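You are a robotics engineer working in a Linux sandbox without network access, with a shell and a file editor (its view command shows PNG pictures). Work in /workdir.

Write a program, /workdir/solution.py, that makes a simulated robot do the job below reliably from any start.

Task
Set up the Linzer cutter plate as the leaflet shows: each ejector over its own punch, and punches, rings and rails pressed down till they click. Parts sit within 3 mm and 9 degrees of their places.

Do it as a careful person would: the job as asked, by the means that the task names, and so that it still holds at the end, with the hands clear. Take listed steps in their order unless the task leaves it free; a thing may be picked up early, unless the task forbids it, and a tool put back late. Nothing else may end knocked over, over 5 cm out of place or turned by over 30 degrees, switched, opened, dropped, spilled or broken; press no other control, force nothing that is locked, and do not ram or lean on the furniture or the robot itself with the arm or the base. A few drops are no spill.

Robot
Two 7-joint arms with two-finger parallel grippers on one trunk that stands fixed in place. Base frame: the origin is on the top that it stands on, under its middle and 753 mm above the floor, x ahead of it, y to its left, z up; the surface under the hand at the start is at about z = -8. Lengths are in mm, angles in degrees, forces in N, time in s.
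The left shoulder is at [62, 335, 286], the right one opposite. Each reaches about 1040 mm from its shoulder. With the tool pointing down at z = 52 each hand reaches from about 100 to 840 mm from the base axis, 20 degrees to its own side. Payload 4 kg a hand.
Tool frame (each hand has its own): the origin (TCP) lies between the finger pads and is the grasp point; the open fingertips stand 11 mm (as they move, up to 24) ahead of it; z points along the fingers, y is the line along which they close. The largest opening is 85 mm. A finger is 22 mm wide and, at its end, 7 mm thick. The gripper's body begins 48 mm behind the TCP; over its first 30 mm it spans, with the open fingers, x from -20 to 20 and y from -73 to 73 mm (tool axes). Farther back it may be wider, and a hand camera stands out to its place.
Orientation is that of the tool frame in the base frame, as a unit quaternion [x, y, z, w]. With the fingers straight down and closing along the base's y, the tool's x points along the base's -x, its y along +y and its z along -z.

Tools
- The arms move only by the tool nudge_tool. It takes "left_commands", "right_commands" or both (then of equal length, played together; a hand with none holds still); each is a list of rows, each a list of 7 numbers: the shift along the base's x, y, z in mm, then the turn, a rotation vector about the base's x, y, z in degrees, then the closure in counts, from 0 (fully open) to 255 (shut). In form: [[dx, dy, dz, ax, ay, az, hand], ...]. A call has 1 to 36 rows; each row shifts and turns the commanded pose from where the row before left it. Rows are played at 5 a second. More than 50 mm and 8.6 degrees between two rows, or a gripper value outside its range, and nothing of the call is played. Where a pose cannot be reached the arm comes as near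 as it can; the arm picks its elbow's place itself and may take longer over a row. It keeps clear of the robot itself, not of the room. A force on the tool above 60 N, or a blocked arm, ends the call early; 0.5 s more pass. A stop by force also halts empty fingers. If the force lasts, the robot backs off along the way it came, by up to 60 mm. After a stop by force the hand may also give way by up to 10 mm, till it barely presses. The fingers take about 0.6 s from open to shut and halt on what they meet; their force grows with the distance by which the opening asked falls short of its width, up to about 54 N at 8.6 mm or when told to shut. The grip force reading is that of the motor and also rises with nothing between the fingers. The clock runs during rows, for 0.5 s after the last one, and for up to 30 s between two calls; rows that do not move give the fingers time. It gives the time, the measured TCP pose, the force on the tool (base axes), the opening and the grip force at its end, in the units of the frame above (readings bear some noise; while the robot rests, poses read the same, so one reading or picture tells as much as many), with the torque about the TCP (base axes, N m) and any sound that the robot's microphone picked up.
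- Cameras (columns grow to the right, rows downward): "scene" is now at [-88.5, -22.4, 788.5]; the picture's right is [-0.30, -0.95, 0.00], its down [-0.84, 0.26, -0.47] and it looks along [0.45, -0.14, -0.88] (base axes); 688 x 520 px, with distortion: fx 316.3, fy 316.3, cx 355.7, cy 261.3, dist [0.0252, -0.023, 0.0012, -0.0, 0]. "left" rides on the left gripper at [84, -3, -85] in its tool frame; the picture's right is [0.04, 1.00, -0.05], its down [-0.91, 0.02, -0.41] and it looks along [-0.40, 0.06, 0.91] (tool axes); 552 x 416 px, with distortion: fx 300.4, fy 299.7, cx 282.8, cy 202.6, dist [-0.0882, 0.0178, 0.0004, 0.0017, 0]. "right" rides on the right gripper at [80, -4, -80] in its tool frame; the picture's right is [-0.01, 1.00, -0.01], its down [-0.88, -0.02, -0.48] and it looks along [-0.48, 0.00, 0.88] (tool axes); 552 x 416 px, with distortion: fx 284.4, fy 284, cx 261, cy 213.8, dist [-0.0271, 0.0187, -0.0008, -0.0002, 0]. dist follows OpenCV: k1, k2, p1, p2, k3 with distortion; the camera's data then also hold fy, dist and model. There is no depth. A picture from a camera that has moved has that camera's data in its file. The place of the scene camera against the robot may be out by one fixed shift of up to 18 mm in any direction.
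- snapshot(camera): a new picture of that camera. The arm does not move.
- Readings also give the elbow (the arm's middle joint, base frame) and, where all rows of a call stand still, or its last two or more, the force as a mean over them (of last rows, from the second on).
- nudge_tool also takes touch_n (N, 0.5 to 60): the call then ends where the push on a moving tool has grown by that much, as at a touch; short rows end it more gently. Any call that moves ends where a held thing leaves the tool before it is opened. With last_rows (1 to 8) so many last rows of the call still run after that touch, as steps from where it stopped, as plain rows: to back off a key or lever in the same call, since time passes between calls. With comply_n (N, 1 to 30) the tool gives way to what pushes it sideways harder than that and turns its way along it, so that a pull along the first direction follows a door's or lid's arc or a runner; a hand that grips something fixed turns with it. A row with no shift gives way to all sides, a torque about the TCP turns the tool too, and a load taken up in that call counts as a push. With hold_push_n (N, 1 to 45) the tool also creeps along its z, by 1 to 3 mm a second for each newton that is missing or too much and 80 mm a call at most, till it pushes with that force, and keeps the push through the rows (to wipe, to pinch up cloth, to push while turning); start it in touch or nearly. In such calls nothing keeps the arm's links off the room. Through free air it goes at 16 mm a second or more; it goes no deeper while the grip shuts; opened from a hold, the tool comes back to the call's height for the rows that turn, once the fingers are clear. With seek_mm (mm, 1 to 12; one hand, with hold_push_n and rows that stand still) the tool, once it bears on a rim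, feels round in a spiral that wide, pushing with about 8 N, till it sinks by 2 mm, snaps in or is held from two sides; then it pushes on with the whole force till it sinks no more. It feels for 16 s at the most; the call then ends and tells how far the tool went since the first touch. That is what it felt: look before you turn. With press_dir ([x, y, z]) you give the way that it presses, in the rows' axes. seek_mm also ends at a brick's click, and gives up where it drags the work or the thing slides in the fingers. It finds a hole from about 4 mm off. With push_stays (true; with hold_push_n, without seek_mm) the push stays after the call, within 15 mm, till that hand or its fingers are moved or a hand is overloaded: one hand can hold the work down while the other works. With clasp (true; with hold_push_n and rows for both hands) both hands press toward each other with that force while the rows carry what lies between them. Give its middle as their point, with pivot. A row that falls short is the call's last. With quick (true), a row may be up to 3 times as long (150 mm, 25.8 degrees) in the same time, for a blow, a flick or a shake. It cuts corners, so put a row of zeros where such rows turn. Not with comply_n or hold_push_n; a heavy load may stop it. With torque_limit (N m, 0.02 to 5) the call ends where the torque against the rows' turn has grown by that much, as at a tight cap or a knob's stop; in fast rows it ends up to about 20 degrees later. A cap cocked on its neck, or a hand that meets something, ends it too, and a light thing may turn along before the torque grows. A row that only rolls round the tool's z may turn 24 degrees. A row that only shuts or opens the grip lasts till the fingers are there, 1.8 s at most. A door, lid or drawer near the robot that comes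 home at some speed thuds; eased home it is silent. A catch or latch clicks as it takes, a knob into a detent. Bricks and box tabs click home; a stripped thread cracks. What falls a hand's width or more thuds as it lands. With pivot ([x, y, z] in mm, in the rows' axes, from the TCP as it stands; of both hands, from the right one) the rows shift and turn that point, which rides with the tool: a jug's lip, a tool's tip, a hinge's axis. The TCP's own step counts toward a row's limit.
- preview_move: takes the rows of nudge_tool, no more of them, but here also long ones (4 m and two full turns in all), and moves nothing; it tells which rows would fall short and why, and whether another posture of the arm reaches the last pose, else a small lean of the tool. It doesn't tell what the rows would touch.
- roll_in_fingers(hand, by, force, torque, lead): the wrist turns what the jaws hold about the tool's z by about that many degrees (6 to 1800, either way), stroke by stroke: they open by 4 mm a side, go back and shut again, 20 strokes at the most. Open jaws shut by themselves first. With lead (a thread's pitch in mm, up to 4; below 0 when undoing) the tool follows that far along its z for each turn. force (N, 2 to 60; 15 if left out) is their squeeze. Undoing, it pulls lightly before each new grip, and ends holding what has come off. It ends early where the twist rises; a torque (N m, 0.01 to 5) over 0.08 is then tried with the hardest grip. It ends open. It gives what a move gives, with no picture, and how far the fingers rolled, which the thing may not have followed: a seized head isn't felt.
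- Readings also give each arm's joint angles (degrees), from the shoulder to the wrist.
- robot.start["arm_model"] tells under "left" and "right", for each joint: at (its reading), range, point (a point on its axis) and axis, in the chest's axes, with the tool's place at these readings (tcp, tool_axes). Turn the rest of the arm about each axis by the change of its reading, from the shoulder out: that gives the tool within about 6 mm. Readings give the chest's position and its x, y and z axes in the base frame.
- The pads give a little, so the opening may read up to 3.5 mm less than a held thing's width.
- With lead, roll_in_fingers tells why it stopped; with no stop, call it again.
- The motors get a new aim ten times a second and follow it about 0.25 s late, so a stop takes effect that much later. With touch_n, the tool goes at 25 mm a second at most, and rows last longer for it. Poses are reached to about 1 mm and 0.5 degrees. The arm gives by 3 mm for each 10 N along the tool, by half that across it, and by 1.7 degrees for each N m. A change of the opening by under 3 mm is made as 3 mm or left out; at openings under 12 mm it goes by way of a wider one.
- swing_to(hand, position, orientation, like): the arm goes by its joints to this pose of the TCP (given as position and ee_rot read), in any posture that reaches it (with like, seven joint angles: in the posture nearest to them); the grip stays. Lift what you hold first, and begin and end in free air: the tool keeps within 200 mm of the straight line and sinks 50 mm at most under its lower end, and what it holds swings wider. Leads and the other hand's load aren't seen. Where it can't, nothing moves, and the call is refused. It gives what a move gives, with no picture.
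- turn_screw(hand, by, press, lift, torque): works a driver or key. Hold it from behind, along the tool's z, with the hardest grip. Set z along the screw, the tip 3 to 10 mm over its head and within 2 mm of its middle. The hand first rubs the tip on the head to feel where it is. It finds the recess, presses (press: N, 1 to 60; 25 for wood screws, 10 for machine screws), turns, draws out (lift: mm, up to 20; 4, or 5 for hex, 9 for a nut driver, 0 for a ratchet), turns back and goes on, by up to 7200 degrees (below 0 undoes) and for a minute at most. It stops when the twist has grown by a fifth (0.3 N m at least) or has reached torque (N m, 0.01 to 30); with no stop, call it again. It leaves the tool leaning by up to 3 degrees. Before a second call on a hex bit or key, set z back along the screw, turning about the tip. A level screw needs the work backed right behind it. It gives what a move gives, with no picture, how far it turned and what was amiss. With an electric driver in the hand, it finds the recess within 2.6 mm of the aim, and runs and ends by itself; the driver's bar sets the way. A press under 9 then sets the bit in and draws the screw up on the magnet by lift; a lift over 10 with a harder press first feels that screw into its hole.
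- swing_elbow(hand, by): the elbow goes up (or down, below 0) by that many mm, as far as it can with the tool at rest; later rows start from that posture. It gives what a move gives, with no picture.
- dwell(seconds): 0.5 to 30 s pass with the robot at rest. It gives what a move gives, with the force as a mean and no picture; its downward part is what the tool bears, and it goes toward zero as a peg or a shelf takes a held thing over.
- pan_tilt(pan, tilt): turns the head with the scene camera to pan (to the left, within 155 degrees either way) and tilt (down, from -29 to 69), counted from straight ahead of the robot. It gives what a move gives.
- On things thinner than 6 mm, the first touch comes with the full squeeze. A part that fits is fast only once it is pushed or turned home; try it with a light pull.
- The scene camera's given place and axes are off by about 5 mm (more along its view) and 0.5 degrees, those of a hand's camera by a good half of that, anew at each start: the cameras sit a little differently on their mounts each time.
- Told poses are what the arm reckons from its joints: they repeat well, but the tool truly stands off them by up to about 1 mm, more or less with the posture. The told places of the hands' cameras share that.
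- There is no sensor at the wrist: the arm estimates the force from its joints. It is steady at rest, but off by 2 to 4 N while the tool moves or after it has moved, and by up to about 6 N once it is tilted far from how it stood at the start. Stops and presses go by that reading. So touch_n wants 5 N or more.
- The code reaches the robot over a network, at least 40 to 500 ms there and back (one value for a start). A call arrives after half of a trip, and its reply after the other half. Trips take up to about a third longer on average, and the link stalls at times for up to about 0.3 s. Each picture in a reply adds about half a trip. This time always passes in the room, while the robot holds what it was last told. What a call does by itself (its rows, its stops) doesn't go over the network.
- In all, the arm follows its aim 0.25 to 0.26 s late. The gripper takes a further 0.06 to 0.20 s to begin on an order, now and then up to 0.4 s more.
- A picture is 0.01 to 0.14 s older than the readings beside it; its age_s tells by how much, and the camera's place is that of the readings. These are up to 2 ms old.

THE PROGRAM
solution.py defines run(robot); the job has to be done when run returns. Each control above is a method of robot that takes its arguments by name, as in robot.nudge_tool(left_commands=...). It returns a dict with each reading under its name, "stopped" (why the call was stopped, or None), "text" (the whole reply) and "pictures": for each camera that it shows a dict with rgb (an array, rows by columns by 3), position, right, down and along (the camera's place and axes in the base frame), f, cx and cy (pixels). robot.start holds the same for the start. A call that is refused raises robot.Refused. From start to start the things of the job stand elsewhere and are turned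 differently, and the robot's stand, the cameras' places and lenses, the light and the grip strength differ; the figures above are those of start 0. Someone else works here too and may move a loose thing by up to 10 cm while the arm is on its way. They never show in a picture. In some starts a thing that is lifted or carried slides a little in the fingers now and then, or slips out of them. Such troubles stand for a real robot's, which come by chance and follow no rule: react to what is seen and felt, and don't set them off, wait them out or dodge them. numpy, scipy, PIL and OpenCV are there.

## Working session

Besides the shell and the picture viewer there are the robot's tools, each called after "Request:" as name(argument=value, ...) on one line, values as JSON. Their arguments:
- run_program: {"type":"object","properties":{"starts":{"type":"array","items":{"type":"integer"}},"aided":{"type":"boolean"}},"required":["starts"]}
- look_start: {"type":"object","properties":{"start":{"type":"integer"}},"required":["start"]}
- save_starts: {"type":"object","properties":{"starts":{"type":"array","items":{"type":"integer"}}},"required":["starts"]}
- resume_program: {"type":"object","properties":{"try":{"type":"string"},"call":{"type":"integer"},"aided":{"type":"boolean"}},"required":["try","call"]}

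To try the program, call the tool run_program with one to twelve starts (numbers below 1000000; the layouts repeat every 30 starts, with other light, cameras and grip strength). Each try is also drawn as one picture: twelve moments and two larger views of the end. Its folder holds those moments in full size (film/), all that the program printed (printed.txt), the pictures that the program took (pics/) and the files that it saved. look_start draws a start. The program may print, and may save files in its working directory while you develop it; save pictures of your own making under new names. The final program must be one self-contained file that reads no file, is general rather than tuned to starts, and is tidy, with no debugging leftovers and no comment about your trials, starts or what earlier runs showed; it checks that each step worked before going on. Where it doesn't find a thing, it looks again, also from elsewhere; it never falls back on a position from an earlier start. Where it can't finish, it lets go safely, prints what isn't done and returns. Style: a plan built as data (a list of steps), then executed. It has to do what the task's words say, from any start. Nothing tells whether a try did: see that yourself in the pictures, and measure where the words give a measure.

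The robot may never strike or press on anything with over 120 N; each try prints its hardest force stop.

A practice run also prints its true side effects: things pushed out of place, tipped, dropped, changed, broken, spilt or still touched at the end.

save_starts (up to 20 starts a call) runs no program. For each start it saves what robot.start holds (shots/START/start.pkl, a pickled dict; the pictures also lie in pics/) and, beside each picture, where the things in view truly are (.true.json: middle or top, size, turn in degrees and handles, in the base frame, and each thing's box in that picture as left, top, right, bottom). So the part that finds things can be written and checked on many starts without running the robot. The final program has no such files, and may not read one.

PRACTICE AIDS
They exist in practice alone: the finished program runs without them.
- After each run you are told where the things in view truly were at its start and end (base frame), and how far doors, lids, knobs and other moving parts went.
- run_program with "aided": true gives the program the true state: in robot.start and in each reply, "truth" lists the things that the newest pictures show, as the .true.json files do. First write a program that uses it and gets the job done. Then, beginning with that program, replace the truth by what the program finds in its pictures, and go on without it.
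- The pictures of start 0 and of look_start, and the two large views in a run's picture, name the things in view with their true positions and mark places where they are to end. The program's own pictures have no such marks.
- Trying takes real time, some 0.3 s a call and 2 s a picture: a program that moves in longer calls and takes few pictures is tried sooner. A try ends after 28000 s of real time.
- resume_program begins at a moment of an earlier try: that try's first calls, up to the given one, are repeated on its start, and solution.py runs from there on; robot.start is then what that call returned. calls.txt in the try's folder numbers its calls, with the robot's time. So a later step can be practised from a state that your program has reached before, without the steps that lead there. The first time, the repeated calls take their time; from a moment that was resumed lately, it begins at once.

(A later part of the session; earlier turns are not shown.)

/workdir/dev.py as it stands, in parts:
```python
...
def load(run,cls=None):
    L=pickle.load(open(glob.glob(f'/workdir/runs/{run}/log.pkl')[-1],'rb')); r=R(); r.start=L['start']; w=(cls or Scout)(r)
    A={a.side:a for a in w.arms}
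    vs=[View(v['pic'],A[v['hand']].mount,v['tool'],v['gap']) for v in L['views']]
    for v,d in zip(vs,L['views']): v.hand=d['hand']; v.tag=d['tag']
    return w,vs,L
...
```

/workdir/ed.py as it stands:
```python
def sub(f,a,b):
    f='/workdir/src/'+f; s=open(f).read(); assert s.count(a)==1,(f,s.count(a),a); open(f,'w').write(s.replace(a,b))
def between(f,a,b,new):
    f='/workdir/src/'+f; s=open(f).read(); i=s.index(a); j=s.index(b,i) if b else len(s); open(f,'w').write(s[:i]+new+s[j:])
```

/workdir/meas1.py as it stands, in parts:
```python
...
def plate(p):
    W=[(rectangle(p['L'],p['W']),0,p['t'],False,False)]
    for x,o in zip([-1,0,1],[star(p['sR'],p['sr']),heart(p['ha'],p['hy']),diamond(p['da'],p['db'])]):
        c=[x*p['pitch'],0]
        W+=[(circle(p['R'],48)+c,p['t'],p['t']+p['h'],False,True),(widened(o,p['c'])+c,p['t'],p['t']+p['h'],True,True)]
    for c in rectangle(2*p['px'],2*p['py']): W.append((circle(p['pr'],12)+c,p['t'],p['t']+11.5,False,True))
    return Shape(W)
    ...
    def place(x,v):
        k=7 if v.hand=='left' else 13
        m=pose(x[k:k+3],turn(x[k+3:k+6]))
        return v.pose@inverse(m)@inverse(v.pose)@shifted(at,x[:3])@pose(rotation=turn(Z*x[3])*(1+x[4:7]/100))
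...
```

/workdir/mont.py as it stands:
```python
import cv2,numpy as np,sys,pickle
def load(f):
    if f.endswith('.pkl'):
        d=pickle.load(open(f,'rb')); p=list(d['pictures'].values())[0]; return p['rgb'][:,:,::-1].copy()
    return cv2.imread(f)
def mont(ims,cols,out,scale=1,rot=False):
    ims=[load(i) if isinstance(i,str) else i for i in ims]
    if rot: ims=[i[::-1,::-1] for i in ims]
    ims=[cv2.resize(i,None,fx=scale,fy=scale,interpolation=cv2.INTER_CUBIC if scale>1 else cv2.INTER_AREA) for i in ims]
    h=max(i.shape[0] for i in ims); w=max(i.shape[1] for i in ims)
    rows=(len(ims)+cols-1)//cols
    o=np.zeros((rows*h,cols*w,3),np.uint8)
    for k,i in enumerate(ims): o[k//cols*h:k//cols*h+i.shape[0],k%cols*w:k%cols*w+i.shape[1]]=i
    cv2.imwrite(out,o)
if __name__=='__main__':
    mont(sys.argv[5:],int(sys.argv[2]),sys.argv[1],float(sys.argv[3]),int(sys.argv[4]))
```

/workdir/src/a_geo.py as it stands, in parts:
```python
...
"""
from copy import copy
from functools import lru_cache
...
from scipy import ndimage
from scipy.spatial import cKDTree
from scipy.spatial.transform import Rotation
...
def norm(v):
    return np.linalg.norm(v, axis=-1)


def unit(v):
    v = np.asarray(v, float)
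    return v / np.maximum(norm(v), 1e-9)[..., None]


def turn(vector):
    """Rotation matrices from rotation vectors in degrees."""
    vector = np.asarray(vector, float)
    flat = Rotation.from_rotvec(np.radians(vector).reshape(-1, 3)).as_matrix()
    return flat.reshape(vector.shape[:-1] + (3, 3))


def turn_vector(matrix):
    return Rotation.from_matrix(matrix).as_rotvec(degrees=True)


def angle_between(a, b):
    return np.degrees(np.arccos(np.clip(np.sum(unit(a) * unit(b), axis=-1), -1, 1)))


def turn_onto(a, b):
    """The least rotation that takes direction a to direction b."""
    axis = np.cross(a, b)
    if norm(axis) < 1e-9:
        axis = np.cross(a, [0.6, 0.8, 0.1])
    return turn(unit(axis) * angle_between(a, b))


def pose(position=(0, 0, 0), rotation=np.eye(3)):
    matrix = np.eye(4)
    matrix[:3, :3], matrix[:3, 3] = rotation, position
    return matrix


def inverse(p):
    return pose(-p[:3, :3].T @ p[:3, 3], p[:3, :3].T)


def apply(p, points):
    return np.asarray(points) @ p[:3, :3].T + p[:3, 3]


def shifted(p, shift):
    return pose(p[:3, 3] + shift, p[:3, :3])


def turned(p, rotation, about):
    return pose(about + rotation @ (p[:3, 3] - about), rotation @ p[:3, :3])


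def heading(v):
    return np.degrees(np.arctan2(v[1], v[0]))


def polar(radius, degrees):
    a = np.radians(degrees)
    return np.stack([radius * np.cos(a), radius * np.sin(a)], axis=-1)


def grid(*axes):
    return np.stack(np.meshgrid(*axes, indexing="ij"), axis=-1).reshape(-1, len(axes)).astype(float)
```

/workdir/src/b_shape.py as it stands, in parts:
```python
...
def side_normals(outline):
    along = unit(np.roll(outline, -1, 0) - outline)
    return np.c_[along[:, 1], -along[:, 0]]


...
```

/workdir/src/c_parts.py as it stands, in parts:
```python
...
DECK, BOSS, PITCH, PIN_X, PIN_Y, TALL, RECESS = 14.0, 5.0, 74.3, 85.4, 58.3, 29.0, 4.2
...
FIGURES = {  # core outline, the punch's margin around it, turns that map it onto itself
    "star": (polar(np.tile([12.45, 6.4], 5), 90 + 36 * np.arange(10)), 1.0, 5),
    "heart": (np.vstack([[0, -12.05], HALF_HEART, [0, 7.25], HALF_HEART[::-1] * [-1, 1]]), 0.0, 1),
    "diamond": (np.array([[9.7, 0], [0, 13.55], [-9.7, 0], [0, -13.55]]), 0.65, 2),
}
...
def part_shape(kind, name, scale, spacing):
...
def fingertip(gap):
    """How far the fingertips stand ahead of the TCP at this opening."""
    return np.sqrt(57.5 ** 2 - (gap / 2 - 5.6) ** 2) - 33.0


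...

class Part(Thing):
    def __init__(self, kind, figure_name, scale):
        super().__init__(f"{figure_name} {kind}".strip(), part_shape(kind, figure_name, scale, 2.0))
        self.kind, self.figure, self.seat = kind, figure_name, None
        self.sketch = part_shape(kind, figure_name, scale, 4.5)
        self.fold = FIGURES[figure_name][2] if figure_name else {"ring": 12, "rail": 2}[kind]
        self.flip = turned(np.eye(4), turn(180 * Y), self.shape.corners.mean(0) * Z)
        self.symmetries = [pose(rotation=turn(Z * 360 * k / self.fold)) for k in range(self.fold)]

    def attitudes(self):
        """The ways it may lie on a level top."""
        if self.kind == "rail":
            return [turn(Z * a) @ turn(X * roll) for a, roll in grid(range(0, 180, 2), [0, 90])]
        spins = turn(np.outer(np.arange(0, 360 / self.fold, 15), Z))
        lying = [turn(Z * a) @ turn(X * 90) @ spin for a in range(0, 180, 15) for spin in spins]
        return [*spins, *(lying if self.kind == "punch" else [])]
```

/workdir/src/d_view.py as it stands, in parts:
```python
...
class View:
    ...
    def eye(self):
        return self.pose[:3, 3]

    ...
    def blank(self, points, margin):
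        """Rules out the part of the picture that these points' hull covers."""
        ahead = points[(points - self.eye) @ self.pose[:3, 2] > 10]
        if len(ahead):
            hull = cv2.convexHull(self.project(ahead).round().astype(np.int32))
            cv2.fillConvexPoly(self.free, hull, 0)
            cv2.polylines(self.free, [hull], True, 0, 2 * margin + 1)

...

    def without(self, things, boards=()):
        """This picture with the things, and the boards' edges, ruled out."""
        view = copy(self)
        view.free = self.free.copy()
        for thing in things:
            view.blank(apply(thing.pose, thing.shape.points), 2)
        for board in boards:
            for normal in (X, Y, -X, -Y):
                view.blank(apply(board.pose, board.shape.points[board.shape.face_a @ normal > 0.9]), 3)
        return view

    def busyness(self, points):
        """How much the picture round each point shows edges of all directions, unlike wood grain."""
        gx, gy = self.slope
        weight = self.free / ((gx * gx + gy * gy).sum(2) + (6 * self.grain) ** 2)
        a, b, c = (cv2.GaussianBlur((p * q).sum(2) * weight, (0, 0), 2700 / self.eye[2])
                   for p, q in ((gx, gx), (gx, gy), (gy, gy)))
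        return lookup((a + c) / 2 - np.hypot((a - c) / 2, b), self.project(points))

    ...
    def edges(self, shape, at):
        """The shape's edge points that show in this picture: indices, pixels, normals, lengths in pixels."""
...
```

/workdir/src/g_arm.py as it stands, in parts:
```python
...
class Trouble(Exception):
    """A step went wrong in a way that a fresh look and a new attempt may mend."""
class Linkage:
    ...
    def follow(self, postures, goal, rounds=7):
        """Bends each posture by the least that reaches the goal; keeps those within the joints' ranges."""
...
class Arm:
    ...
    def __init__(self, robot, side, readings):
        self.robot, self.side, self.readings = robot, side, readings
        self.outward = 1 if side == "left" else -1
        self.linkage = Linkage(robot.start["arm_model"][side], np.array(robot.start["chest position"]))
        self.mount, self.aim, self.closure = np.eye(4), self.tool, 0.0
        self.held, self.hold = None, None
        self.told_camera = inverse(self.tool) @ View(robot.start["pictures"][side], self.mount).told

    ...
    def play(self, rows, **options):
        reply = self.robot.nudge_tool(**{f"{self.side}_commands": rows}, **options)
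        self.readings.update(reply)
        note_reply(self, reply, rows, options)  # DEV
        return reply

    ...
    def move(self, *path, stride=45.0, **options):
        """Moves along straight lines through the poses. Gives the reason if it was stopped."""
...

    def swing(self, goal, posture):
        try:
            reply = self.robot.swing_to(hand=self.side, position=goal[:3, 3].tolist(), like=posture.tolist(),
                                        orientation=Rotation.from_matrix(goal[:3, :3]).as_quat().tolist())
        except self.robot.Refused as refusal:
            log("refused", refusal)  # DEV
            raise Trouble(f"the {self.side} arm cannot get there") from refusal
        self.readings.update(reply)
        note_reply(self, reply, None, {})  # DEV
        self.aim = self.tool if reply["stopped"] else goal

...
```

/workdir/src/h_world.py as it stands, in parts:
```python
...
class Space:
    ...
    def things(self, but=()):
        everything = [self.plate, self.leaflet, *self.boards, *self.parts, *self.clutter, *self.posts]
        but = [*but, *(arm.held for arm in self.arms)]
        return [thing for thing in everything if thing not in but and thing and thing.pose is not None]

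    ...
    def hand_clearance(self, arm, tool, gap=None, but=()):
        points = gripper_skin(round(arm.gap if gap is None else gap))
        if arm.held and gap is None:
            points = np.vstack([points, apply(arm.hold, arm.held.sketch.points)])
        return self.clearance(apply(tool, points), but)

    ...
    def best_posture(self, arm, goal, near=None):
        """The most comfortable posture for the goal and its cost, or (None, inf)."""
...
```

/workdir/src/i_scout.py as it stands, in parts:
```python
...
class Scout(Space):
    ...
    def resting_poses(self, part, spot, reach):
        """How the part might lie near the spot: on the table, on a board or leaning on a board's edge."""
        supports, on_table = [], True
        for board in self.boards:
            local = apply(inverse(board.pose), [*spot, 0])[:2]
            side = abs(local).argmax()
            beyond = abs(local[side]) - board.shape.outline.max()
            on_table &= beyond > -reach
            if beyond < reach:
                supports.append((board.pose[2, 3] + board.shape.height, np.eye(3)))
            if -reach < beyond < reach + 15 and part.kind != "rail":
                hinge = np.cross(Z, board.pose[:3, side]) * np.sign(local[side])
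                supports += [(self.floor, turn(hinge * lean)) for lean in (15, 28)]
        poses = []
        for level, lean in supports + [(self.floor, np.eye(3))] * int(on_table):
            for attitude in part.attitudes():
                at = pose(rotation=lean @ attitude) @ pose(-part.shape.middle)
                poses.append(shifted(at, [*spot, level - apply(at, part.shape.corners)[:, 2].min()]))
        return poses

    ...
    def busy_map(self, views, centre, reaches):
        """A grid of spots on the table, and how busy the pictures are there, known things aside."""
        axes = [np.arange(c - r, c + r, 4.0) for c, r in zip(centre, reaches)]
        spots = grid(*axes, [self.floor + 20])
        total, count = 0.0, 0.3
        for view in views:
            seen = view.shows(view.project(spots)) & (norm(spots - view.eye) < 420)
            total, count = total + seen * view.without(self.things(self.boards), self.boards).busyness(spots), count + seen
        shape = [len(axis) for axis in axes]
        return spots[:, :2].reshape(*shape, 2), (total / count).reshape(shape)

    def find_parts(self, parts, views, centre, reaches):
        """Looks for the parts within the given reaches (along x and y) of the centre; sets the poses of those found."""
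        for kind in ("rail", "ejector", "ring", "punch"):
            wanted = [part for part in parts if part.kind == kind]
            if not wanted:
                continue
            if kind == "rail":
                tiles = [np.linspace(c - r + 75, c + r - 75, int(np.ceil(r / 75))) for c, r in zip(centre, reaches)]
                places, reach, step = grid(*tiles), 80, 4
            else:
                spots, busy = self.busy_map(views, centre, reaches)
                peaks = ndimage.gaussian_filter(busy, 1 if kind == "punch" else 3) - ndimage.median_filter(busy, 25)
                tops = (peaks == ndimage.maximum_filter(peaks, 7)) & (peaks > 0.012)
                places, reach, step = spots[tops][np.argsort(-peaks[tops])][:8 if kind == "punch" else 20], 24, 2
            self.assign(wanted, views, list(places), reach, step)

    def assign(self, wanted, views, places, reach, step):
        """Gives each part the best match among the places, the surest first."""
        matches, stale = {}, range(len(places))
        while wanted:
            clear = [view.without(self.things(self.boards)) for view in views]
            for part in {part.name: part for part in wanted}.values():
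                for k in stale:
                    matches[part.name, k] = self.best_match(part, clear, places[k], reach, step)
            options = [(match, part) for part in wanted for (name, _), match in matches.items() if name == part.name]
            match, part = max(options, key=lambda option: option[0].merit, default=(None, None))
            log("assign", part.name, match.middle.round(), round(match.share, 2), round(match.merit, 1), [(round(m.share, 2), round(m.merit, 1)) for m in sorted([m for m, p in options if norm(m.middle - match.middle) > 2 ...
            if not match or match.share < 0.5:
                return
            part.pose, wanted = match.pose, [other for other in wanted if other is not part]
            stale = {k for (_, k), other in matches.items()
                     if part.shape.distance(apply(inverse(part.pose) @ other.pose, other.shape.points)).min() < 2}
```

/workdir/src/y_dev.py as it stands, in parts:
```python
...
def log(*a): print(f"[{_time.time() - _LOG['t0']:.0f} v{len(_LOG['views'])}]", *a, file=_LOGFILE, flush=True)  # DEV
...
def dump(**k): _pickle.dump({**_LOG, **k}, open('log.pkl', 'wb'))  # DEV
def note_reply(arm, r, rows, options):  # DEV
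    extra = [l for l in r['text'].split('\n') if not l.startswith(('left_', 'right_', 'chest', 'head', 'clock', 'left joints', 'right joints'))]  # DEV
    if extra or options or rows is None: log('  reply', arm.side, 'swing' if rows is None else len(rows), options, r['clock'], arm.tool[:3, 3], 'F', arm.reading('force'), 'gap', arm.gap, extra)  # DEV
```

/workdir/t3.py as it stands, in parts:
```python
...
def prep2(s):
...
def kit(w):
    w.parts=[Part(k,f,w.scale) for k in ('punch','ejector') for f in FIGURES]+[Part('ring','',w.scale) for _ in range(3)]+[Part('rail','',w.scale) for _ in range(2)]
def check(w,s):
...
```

View /workdir/v/a.png

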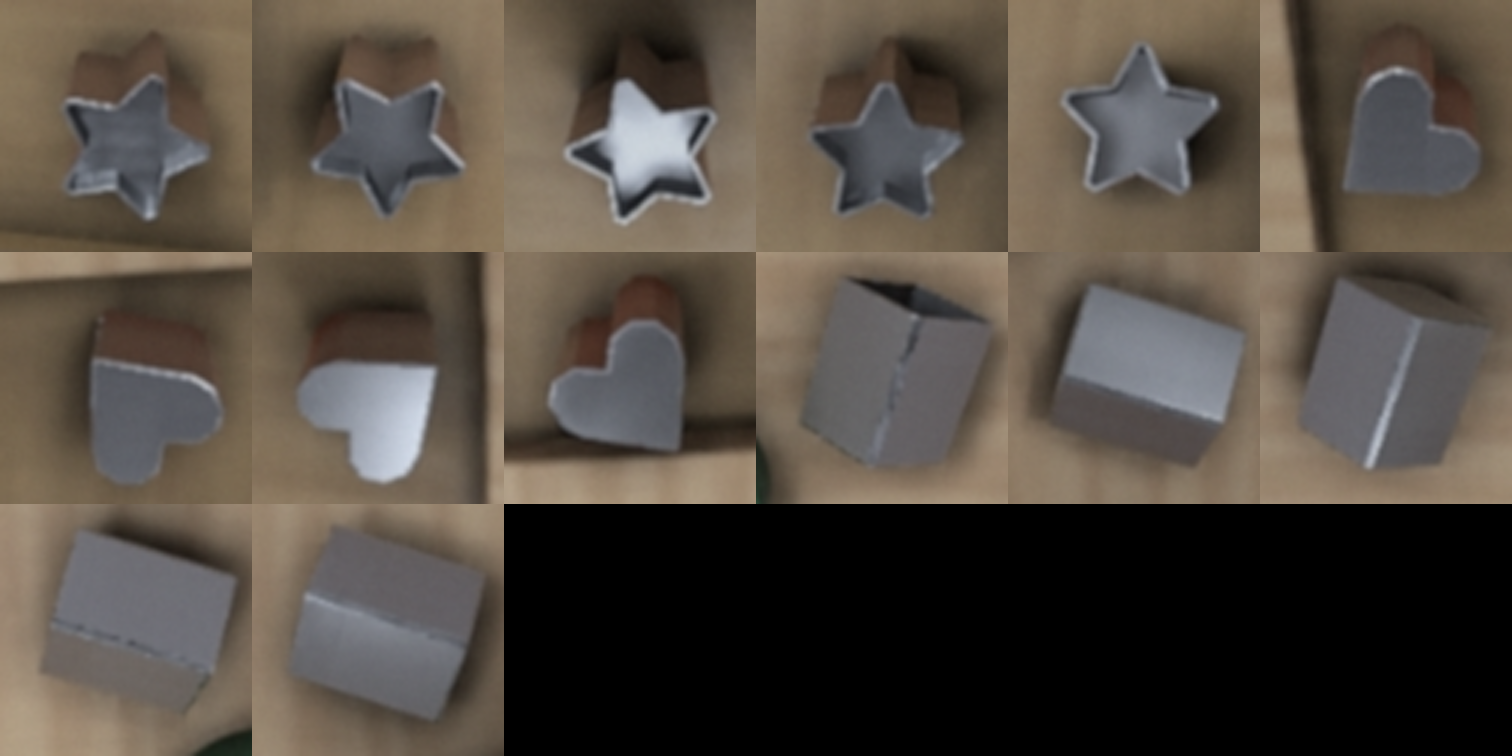

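```bash
cd /workdir && python3 - <<'EOF'
from ed import *
sub('i_scout.py','''                peaks = ndimage.gaussian_filter(busy, 1 if kind == "punch" else 3) - ndimage.median_filter(busy, 25)
                tops = (peaks == ndimage.maximum_filter(peaks, 7)) & (peaks > 0.012)
                places, reach, step = spots[tops][np.argsort(-peaks[tops])][:8 if kind == "punch" else 20], 24, 2
''','''                peaks = ndimage.gaussian_filter(busy, 2) - ndimage.percentile_filter(busy, 25, 25)
                tops = (peaks == ndimage.maximum_filter(peaks, 7)) & (peaks > 0.012)
                places, reach, step = spots[tops][np.argsort(-peaks[tops])][:8 if kind == "punch" else 20], 28, 2
''')
between('d_view.py','    def without(','    def busyness(','''    def without(self, things, flats=()):
        """This picture with the things ruled out, and of the flat ones just their edges."""
        view = copy(self)
        view.free = self.free.copy()
        for thing in things:
            if thing not in flats:
                view.blank(apply(thing.pose, thing.shape.points), 2)
        for flat in flats:
            _, pixels, normals, lengths = self.edges(flat.shape, flat.pose)
            half = normals[:, ::-1] * [0.5, -0.5] * lengths[:, None]
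            cv2.polylines(view.free, list(np.stack([pixels - half, pixels + half], 1).round().astype(np.int32)), False, 0, 6)
        return view

''')
sub('i_scout.py','''        total, count = 0.0, 0.3
''','''        total, count, flats = 0.0, 0.3, [self.plate, *self.boards]
''')
sub('i_scout.py','view.without(self.things(self.boards), self.boards)','view.without(self.things(), flats)')
sub('i_scout.py','view.without(self.things(self.boards)) for','view.without(self.things(self.boards), [self.plate]) for')
sub('i_scout.py','''        for board in self.boards:
            local = apply(inverse(board.pose), [*spot, 0])[:2]
            side = abs(local).argmax()
            beyond = abs(local[side]) - board.shape.outline.max()
''','''        for board in (self.plate, *self.boards):
            local = apply(inverse(board.pose), [*spot, 0])[:2]
            beyond, side = max(zip(abs(local) - board.shape.outline[0], (0, 1)))
''')
between('c_parts.py','class Part(Thing)','    def attitudes','''class Part(Thing):
    """A part of the kit. `entry` is how far above its seat it first meets its guide."""

    def __init__(self, kind, figure_name, scale):
        super().__init__(f"{figure_name} {kind}".strip(), part_shape(kind, figure_name, scale, 2.0))
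        self.kind, self.figure, self.seated = kind, figure_name, False
        self.sketch = part_shape(kind, figure_name, scale, 4.5)
        self.entry = scale * {"punch": BOSS, "ejector": TALL - BOSS, "ring": BOSS + 15, "rail": 14}[kind]
        self.fold = FIGURES[figure_name][2] if figure_name else {"ring": 12, "rail": 2}[kind]
        self.flip = turned(np.eye(4), turn(180 * Y), self.shape.corners.mean(0) * Z)
        self.symmetries = [pose(rotation=turn(Z * 360 * k / self.fold)) for k in range(self.fold)]

    @property
    def tilt(self):
        return angle_between(self.pose[:3, 2], Z)

    def flats(self):
        """The directions across it in which flat pads hold it steady."""
        hull = self.shape.outline[ConvexHull(self.shape.outline).vertices]
        lengths = norm(np.roll(hull, -1, 0) - hull)
        angles = heading(side_normals(hull)[lengths > 0.4 * lengths.max()].T)
        return [np.r_[way, 0] for way in polar(1, np.unique((angles % 180).round(1) % 180))]

    def squeeze(self, across):
        """Its width in this direction, and the middle between the places where the pads would touch."""
        reach = self.shape.corners @ across
        ends = [self.shape.corners[abs(reach - end) < 0.2] for end in (reach.min(), reach.max())]
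        along = np.cross(across, Z)
        spans = np.sort([[(end @ along).min(), (end @ along).max()] for end in ends], axis=None)
        middle = self.shape.middle + along * spans[1:3].mean()
        return np.ptp(reach), middle + across * ((reach.min() + reach.max()) / 2 - middle @ across)

''')
sub('a_geo.py','import cKDTree','import ConvexHull, cKDTree')
sub('a_geo.py','from copy','from collections import namedtuple\nfrom copy')
sub('g_arm.py','''    def swing(self, goal, posture):''','''    def shift(self, by, **options):
        return self.move(shifted(self.aim, by), **options)

    def settle(self, goal, within=0.25):
        """Moves to the goal and takes out what the joints' friction leaves of the way."""
        self.move(goal, stride=10)
        for _ in range(4):
            shift, twist = goal[:3, 3] - self.tool[:3, 3], goal[:3, :3] @ self.tool[:3, :3].T
            if norm(shift[:2]) < within and norm(turn_vector(twist)) < 1.2 * within or norm(shift) > 3:
                break
            self.move(pose(self.aim[:3, 3] + 0.9 * shift, twist @ self.aim[:3, :3]))

    def push_down(self, force, seconds, **options):
        """Presses straight down for a while. Gives how deep the tool got."""
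        self.play([[0.0] * 6 + [self.closure]] * int(5 * seconds), hold_push_n=force, press_dir=[0, 0, -1], **options)
        self.aim = self.tool

    def swing(self, goal, posture):''')
sub('g_arm.py','''        note_reply(self, reply, rows, options)  # DEV
''','''        self.clicked |= "click" in reply["text"]
        note_reply(self, reply, rows, options)  # DEV
''')
sub('g_arm.py','self.held, self.hold = None, None','self.held, self.hold, self.clicked = None, None, False')
open('src/j_plan.py','w').write('''# --------------------------------------------------------------------------- choosing grips

Grip = namedtuple("Grip", "cost arm tool width opening purpose goal")
PAD_DEPTH = 9.0  # from the fingertip to the middle of the grip
GRIP_INSET = {"punch": 8.0, "ejector": 2.5, "ring": 5.5, "rail": 8.0}  # from the part's top to the middle of the grip
STANDOFF = 45.0


class Planner(Scout):
    """Chooses how to take a part and where to bring it next."""

    def ways_to_hold(self, part, leans, sideways):
        """Yields (cost, tool pose, width); `leans` count from the part's axis, or from a rail's side if sideways."""
        acrosses = [Z] if sideways else part.flats()
        level = unit(np.cross(part.pose[2, :3], Z))
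        if 50 < part.tilt < 130 and not sideways:
            acrosses.append(level)
        for across in acrosses:
            width, middle = part.squeeze(across)
            base = -Y * np.sign(part.pose[2, 1]) if sideways else -Z
            stations = (-60, 60, -30, 30, -85, 85) if sideways else (0, -25, 25) if part.kind == "rail" else (0,)
            for lean, station, sign in grid(leans, stations, (1, -1)):
                ahead = turn(across * lean) @ base
                point = middle + station * X - Z * ahead[2] * (middle[2] - GRIP_INSET[part.kind])
                axes = np.transpose([np.cross(sign * across, ahead), sign * across, ahead])
                tool = part.pose @ pose(point - ahead * (fingertip(width) - PAD_DEPTH), axes)
                slope = abs(90 - angle_between(tool[:3, 1], Z))
                if angle_between(tool[:3, 2], -Z) < 72 and slope < 46:
                    habit = abs(abs(lean) - leans[0]) / 6 + abs(abs(station) - abs(stations[0])) / 8
                    yield habit + slope / 4, tool, width

    def clear_grip(self, arm, part, tool, width):
        """Backs the grip off and narrows its opening till it is clear. Gives (cost, tool, opening) or None."""
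        def room(back, gap):
            return self.hand_clearance(arm, tool @ pose(-back * Z), gap, [part])

        best = None
        for spare in (14, 9, 5.5):
            back = max(0.0, 2.2 - min(room(0, width), room(0, width + spare))) / -tool[2, 2]
            back = back if back < 6.5 else 6.5
            least = min(room(back, width), *(room(back + more, width + spare) for more in (0, 20, STANDOFF)))
            cost = back / 3 + (14 - spare) / 2 + max(0, 6 - room(back + 6, width + spare))
            if least > 1.2 and (best is None or cost < best[0]):
                best = cost, tool @ pose(-back * Z), width + spare
            if best and best[0] < 2.5:
                break
        return best

    def best_goal(self, arm, part, hold, opening, goals, near):
        """The best of the goals, given as (cost, the part's pose), for a part that is held like this."""
        best = np.inf, None
        for cost, goal in sorted(goals, key=lambda entry: entry[0])[:90]:
            if cost + 1.5 > best[0]:
                break
            tool = goal @ inverse(hold)
            room = self.hand_clearance(arm, shifted(tool, 2 * Z), opening, [part])
            if room > 2.5:
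                cost += self.best_posture(arm, shifted(tool, 25 * Z), near)[1] + max(0, 8 - room) / 2
                if cost < best[0]:
                    best = cost, goal
        return best

    def seats(self, part, seat):
        return [(0.0, self.plate.pose @ seat @ symmetry) for symmetry in part.symmetries]

    def set_on_top(self, part, rotation, spot):
        """The part's pose on a free, level place at the spot and the room round it, or (None, 0)."""
        at = pose([*spot, 0], rotation) @ pose(-part.shape.middle)
        points, level, but = apply(at, part.sketch.points), self.floor, [part]
        for board in self.boards:
            if abs(apply(inverse(board.pose), points)[:, :2]).max() < board.shape.outline.max() + (
                    20 if part.kind == "rail" else -22):
                level, but = board.pose[2, 3] + board.shape.height, [part, board]
        rise = Z * (level - points[:, 2].min())
        room = min(thing.shape.distance(apply(inverse(thing.pose), points + rise)).min() for thing in self.things(but))
        return (shifted(at, rise), room) if room > 28 else (None, 0.0)

    def free_places(self, arm, part, rotation, seat):
        """Places (cost, pose) at which to put the part down, in easy reach of a hand that can also reach its seat."""
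        def handy(hand, points, most):
            distance = norm(points - hand.linkage.shoulder[:2])
            return (distance > 290) & (distance < most)

        target = (self.plate.pose @ seat)[:2, 3]
        spots = grid(range(170, 461, 30), self.plate.middle[1] + np.arange(-420, 421, 30))
        fitters = [hand for hand in self.arms if norm(target - hand.linkage.shoulder[:2]) < 620]
        spots = spots[handy(arm, spots, 640) & np.any([handy(hand, spots, 580) for hand in fitters], axis=0)]
        rooms = [max(self.set_on_top(part, turn(Z * a) @ rotation, spot)[1] for a in (0, 45, 90, 135)) for spot in spots]
        costs = norm(spots - part.middle[:2]) / 120 + np.maximum(0, 75 - np.array(rooms)) / 8
        chosen, places = [], []
        for cost, spot in sorted(zip(costs, map(tuple, spots))):
            if len(chosen) < 7 and all(norm(np.subtract(spot, other)) > 70 for other in chosen):
                chosen.append(spot)
                places += [(cost, self.set_on_top(part, turn(Z * a) @ rotation, spot)[0]) for a in range(0, 360, 30)]
        return [place for place in places if place[1] is not None]

    def stages(self, part):
        """What may be done with the part next, the most useful first: (purpose, the leans to try)."""
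        def both(*leans):
            return [sign * lean for lean in leans for sign in (1, -1) if sign > 0 or lean % 180]

        if part.tilt < (40 if part.kind == "rail" else 50):
            return [("seat", both(0, 10, 20, 30)), ("stand", both(0, 15, 30, 45))]
        if part.kind == "rail":
            return [("hand over", both(0, 12, 24))]
        if part.tilt < 130:
            return [("stand", both(60, 65, 55, 45, 35, 30, 25)), ("lay", both(90, 75, 105, 60, 120, 45, 135))]
        return [("lay", both(150, 120, 155, 115, 135)), ("carry", both(180, 165, 150, 135))]

    def goals(self, arm, part, purpose, tool, seat):
        if purpose == "seat":
            return self.seats(part, seat)
        axis = part.pose[:3, 2]
        if purpose == "lay" and part.tilt >= 130:
            end = unit(np.cross(tool[:3, 1], Z))
            end = min(end, -end, key=lambda way: (turn_onto(axis, way) @ tool[:3, 2])[2])
        else:
            end = {"stand": Z, "lay": unit(axis * [1, 1, 0]), "carry": -Z}[purpose]
        key = arm.side, *end.round(2)
        if key not in self.known_places:
            self.known_places[key] = self.free_places(arm, part, turn_onto(axis, end) @ part.pose[:3, :3], seat)
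        return self.known_places[key]

    def choose_grip(self, part, seat, favourite=None, shunned=()):
        """The best grip for the next stage on the part's way to its seat; grips like the shunned ones count less."""
        self.known_places = {}
        for purpose, leans in self.stages(part):
            options, best = [], Grip(35.0, *[None] * 6)
            for cost, tool, width in self.ways_to_hold(part, leans, purpose == "hand over"):
                cost += 4 * sum(norm(turn_vector(tool[:3, :3] @ old[:3, :3].T)) < 20 for old in shunned)
                options += [(cost + 2.5 * (favourite not in (None, arm)), arm, tool, width) for arm in self.arms]
            for cost, arm, tool, width in sorted(options, key=lambda option: option[0]):
                if cost + 1.5 > best.cost:
                    break
                posture, strain = self.best_posture(arm, tool @ pose(-15 * Z))
                clear = cost + strain < best.cost and self.clear_grip(arm, part, tool, width)
                if not clear or not len(arm.linkage.follow(posture[None], tool @ pose(-(STANDOFF + 5) * Z))):
                    continue
                cost, tool, opening, goal = cost + strain + clear[0], *clear[1:], None
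                if purpose != "hand over" and cost < best.cost:
                    goals = self.goals(arm, part, purpose, tool, seat)
                    more, goal = self.best_goal(arm, part, inverse(tool) @ part.pose, width + 10, goals, posture)
                    cost += more
                if cost < best.cost:
                    best = Grip(cost, arm, tool, width, opening, purpose, goal)
            if best.arm:
                log("grip", part.name, f"tilt {part.tilt:.0f}", purpose, best.arm.side, f"cost {best.cost:.1f} w {best.width:.1f} open {best.opening:.1f}", "z", best.tool[:3, 2], "x", best.tool[:3, 0], "goal", None if best.goal is None else best.goal[:3, 3].round())  # DEV
                return best
        raise Trouble(f"neither hand can get at the {part.name}")


''')
EOF
cat > t5.py <<'EOF'
exec(open('t3.py').read())
def prep3(s):
    global log
    w,vs=prep2(s); kit(w); f=f'/tmp/parts{s}.pkl'
    if not os.path.exists(f):
        k=log; log=lambda *a:None
        w.find_parts(w.parts,vs,[335,w.plate.middle[1]],[240,540]); pickle.dump([p.pose for p in w.parts],open(f,'wb')); log=k; print(s,check(w,s))
    for p,a in zip(w.parts,pickle.load(open(f,'rb'))): p.pose=a
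    return w,vs
if __name__=='__main__':
  for s in map(int,sys.argv[1:]):
    w,vs=prep3(s); out=[]; log=lambda *a:None
    seats=[(x,0,z) for z in (DECK,DECK+BOSS,DECK) for x in (-PITCH,0,PITCH)]+[(0,PIN_Y,DECK),(0,-PIN_Y,DECK)]
    for p,st in zip(w.parts,seats):
        seat=pose(np.array(st)*w.scale); o=p.name[:3]+p.name[-5:-4]+':'
        if p.kind!='punch' and p.tilt>90: p.pose=p.pose@p.flip
        for k in range(4):
            t=time.time()
            try: g=w.choose_grip(p,seat)
            except Trouble as e: o+='FAIL'; break
            o+=f'{g.purpose[:4]} {g.arm.side[0]}{g.cost:.0f}/{angle_between(g.tool[:3,2],-Z):.0f}'+(f'({time.time()-t:.0f}s)' if time.time()-t>4 else '')+' '
            if g.goal is None or g.purpose=='seat': break
            p.pose=g.goal
        p.pose=w.plate.pose@seat; out.append(o)
    print(s,'|'.join(out))
EOF
python3 t5.py 2 5 1 29 > /tmp/a.txt 2>&1 & python3 t5.py 11 13 18 20 > /tmp/b.txt 2>&1; wait; cat /tmp/a.txt /tmp/b.txt
```

```text
2 []
Traceback (most recent call last):
  File "/workdir/t5.py", line 19, in <module>
    try: g=w.choose_grip(p,seat)
           ^^^^^^^^^^^^^
AttributeError: 'Scout' object has no attribute 'choose_grip'
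11 []
Traceback (most recent call last):
  File "/workdir/t5.py", line 19, in <module>
    try: g=w.choose_grip(p,seat)
           ^^^^^^^^^^^^^
AttributeError: 'Scout' object has no attribute 'choose_grip'
```

```bash
cd /workdir && sed -i "s/(cls or Scout)/globals().get('Fitter',Planner)/" dev.py; python3 t5.py 2 5 1 29 > /tmp/a.txt 2>&1 & cd /workdir; python3 t5.py 11 13 18 20 > /tmp/b.txt 2>&1; wait; cat /tmp/a.txt /tmp/b.txt
```

```text
2 stap:seat l2/2 |heap:stan l6/30 seat l2/0 |diap:lay l17/30 stan r7/30 seat r1/0 |stae:seat l1/1 |heae:seat l1/0 |diae:seat r2/1 |rin:seat r2/17 |rin:seat l2/1 |rin:seat r1/0 |rai:hand r2/4 |rai:seat l4/1 
5 ['heart punch err 7 tilt 78/90']
5 stap:seat l1/2 |heap:lay l11/27 stan l9/25 seat l2/0 |diap:lay l11/1 stan l6/30 seat l1/0 |stae:seat r3/1 |heae:seat l7/19 |diae:seat l1/1 |rin:seat r1/1 |rin:seat l2/2 |rin:seat l2/2 |rai:seat r2/0 |rai:hand l0/5 
1 []
1 stap:seat r1/1 |heap:lay l2/3 stan r3/30 seat l2/0 |diap:stan r4/32 seat r1/0 |stae:seat l1/1 |heae:seat r5/11 |diae:seat l1/1 |rin:seat l2/1 |rin:seat l1/0 |rin:seat l5/2 |rai:hand r1/1 |rai:hand l2/5 
29 ['ring err 100 tilt 2/0']
29 stap:seat l2/2 |heap:seat r1/2 |diap:FAIL|stae:seat l1/1 |heae:seat l2/1 |diae:seat r2/1 |rin:seat r3/8 |rin:seat r1/2 |rin:seat r2/1 |rai:hand r0/5 |rai:seat r5/10 
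11 stap:seat r2/2 |heap:seat l4/9 |diap:FAIL|stae:seat r2/1 |heae:seat r3/2 |diae:seat r3/2 |rin:seat l2/2 |rin:seat r2/24 |rin:seat l1/2 |rai:hand l1/7 |rai:hand l2/1 
13 []
13 stap:seat l0/1 |heap:stan l7/29 seat l2/0 |diap:stan l8/32 seat l1/0 |stae:seat r1/1 |heae:seat l2/1 |diae:seat l2/1 |rin:seat l1/1 |rin:seat l1/2 |rin:seat l2/1 |rai:seat r2/1 |rai:seat r3/1 
18 []
18 stap:seat l1/2 |heap:stan l6/31 seat r1/0 |diap:stan r5/29 seat r1/0 |stae:seat l2/27 |heae:seat r2/2 |diae:seat r1/1 |rin:seat r3/2 |rin:seat r1/1 |rin:seat r1/1 |rai:seat r2/1 |rai:hand r1/2 
20 []
20 stap:seat l1/2 |heap:stan l4/29 seat r1/0 |diap:stan l7/31 seat l1/0 |stae:seat l0/1 |heae:seat l1/1 |diae:seat r1/1 |rin:seat r1/1 |rin:seat l1/1 |rin:seat l5/8 |rai:hand r1/3 |rai:seat r2/1 
```

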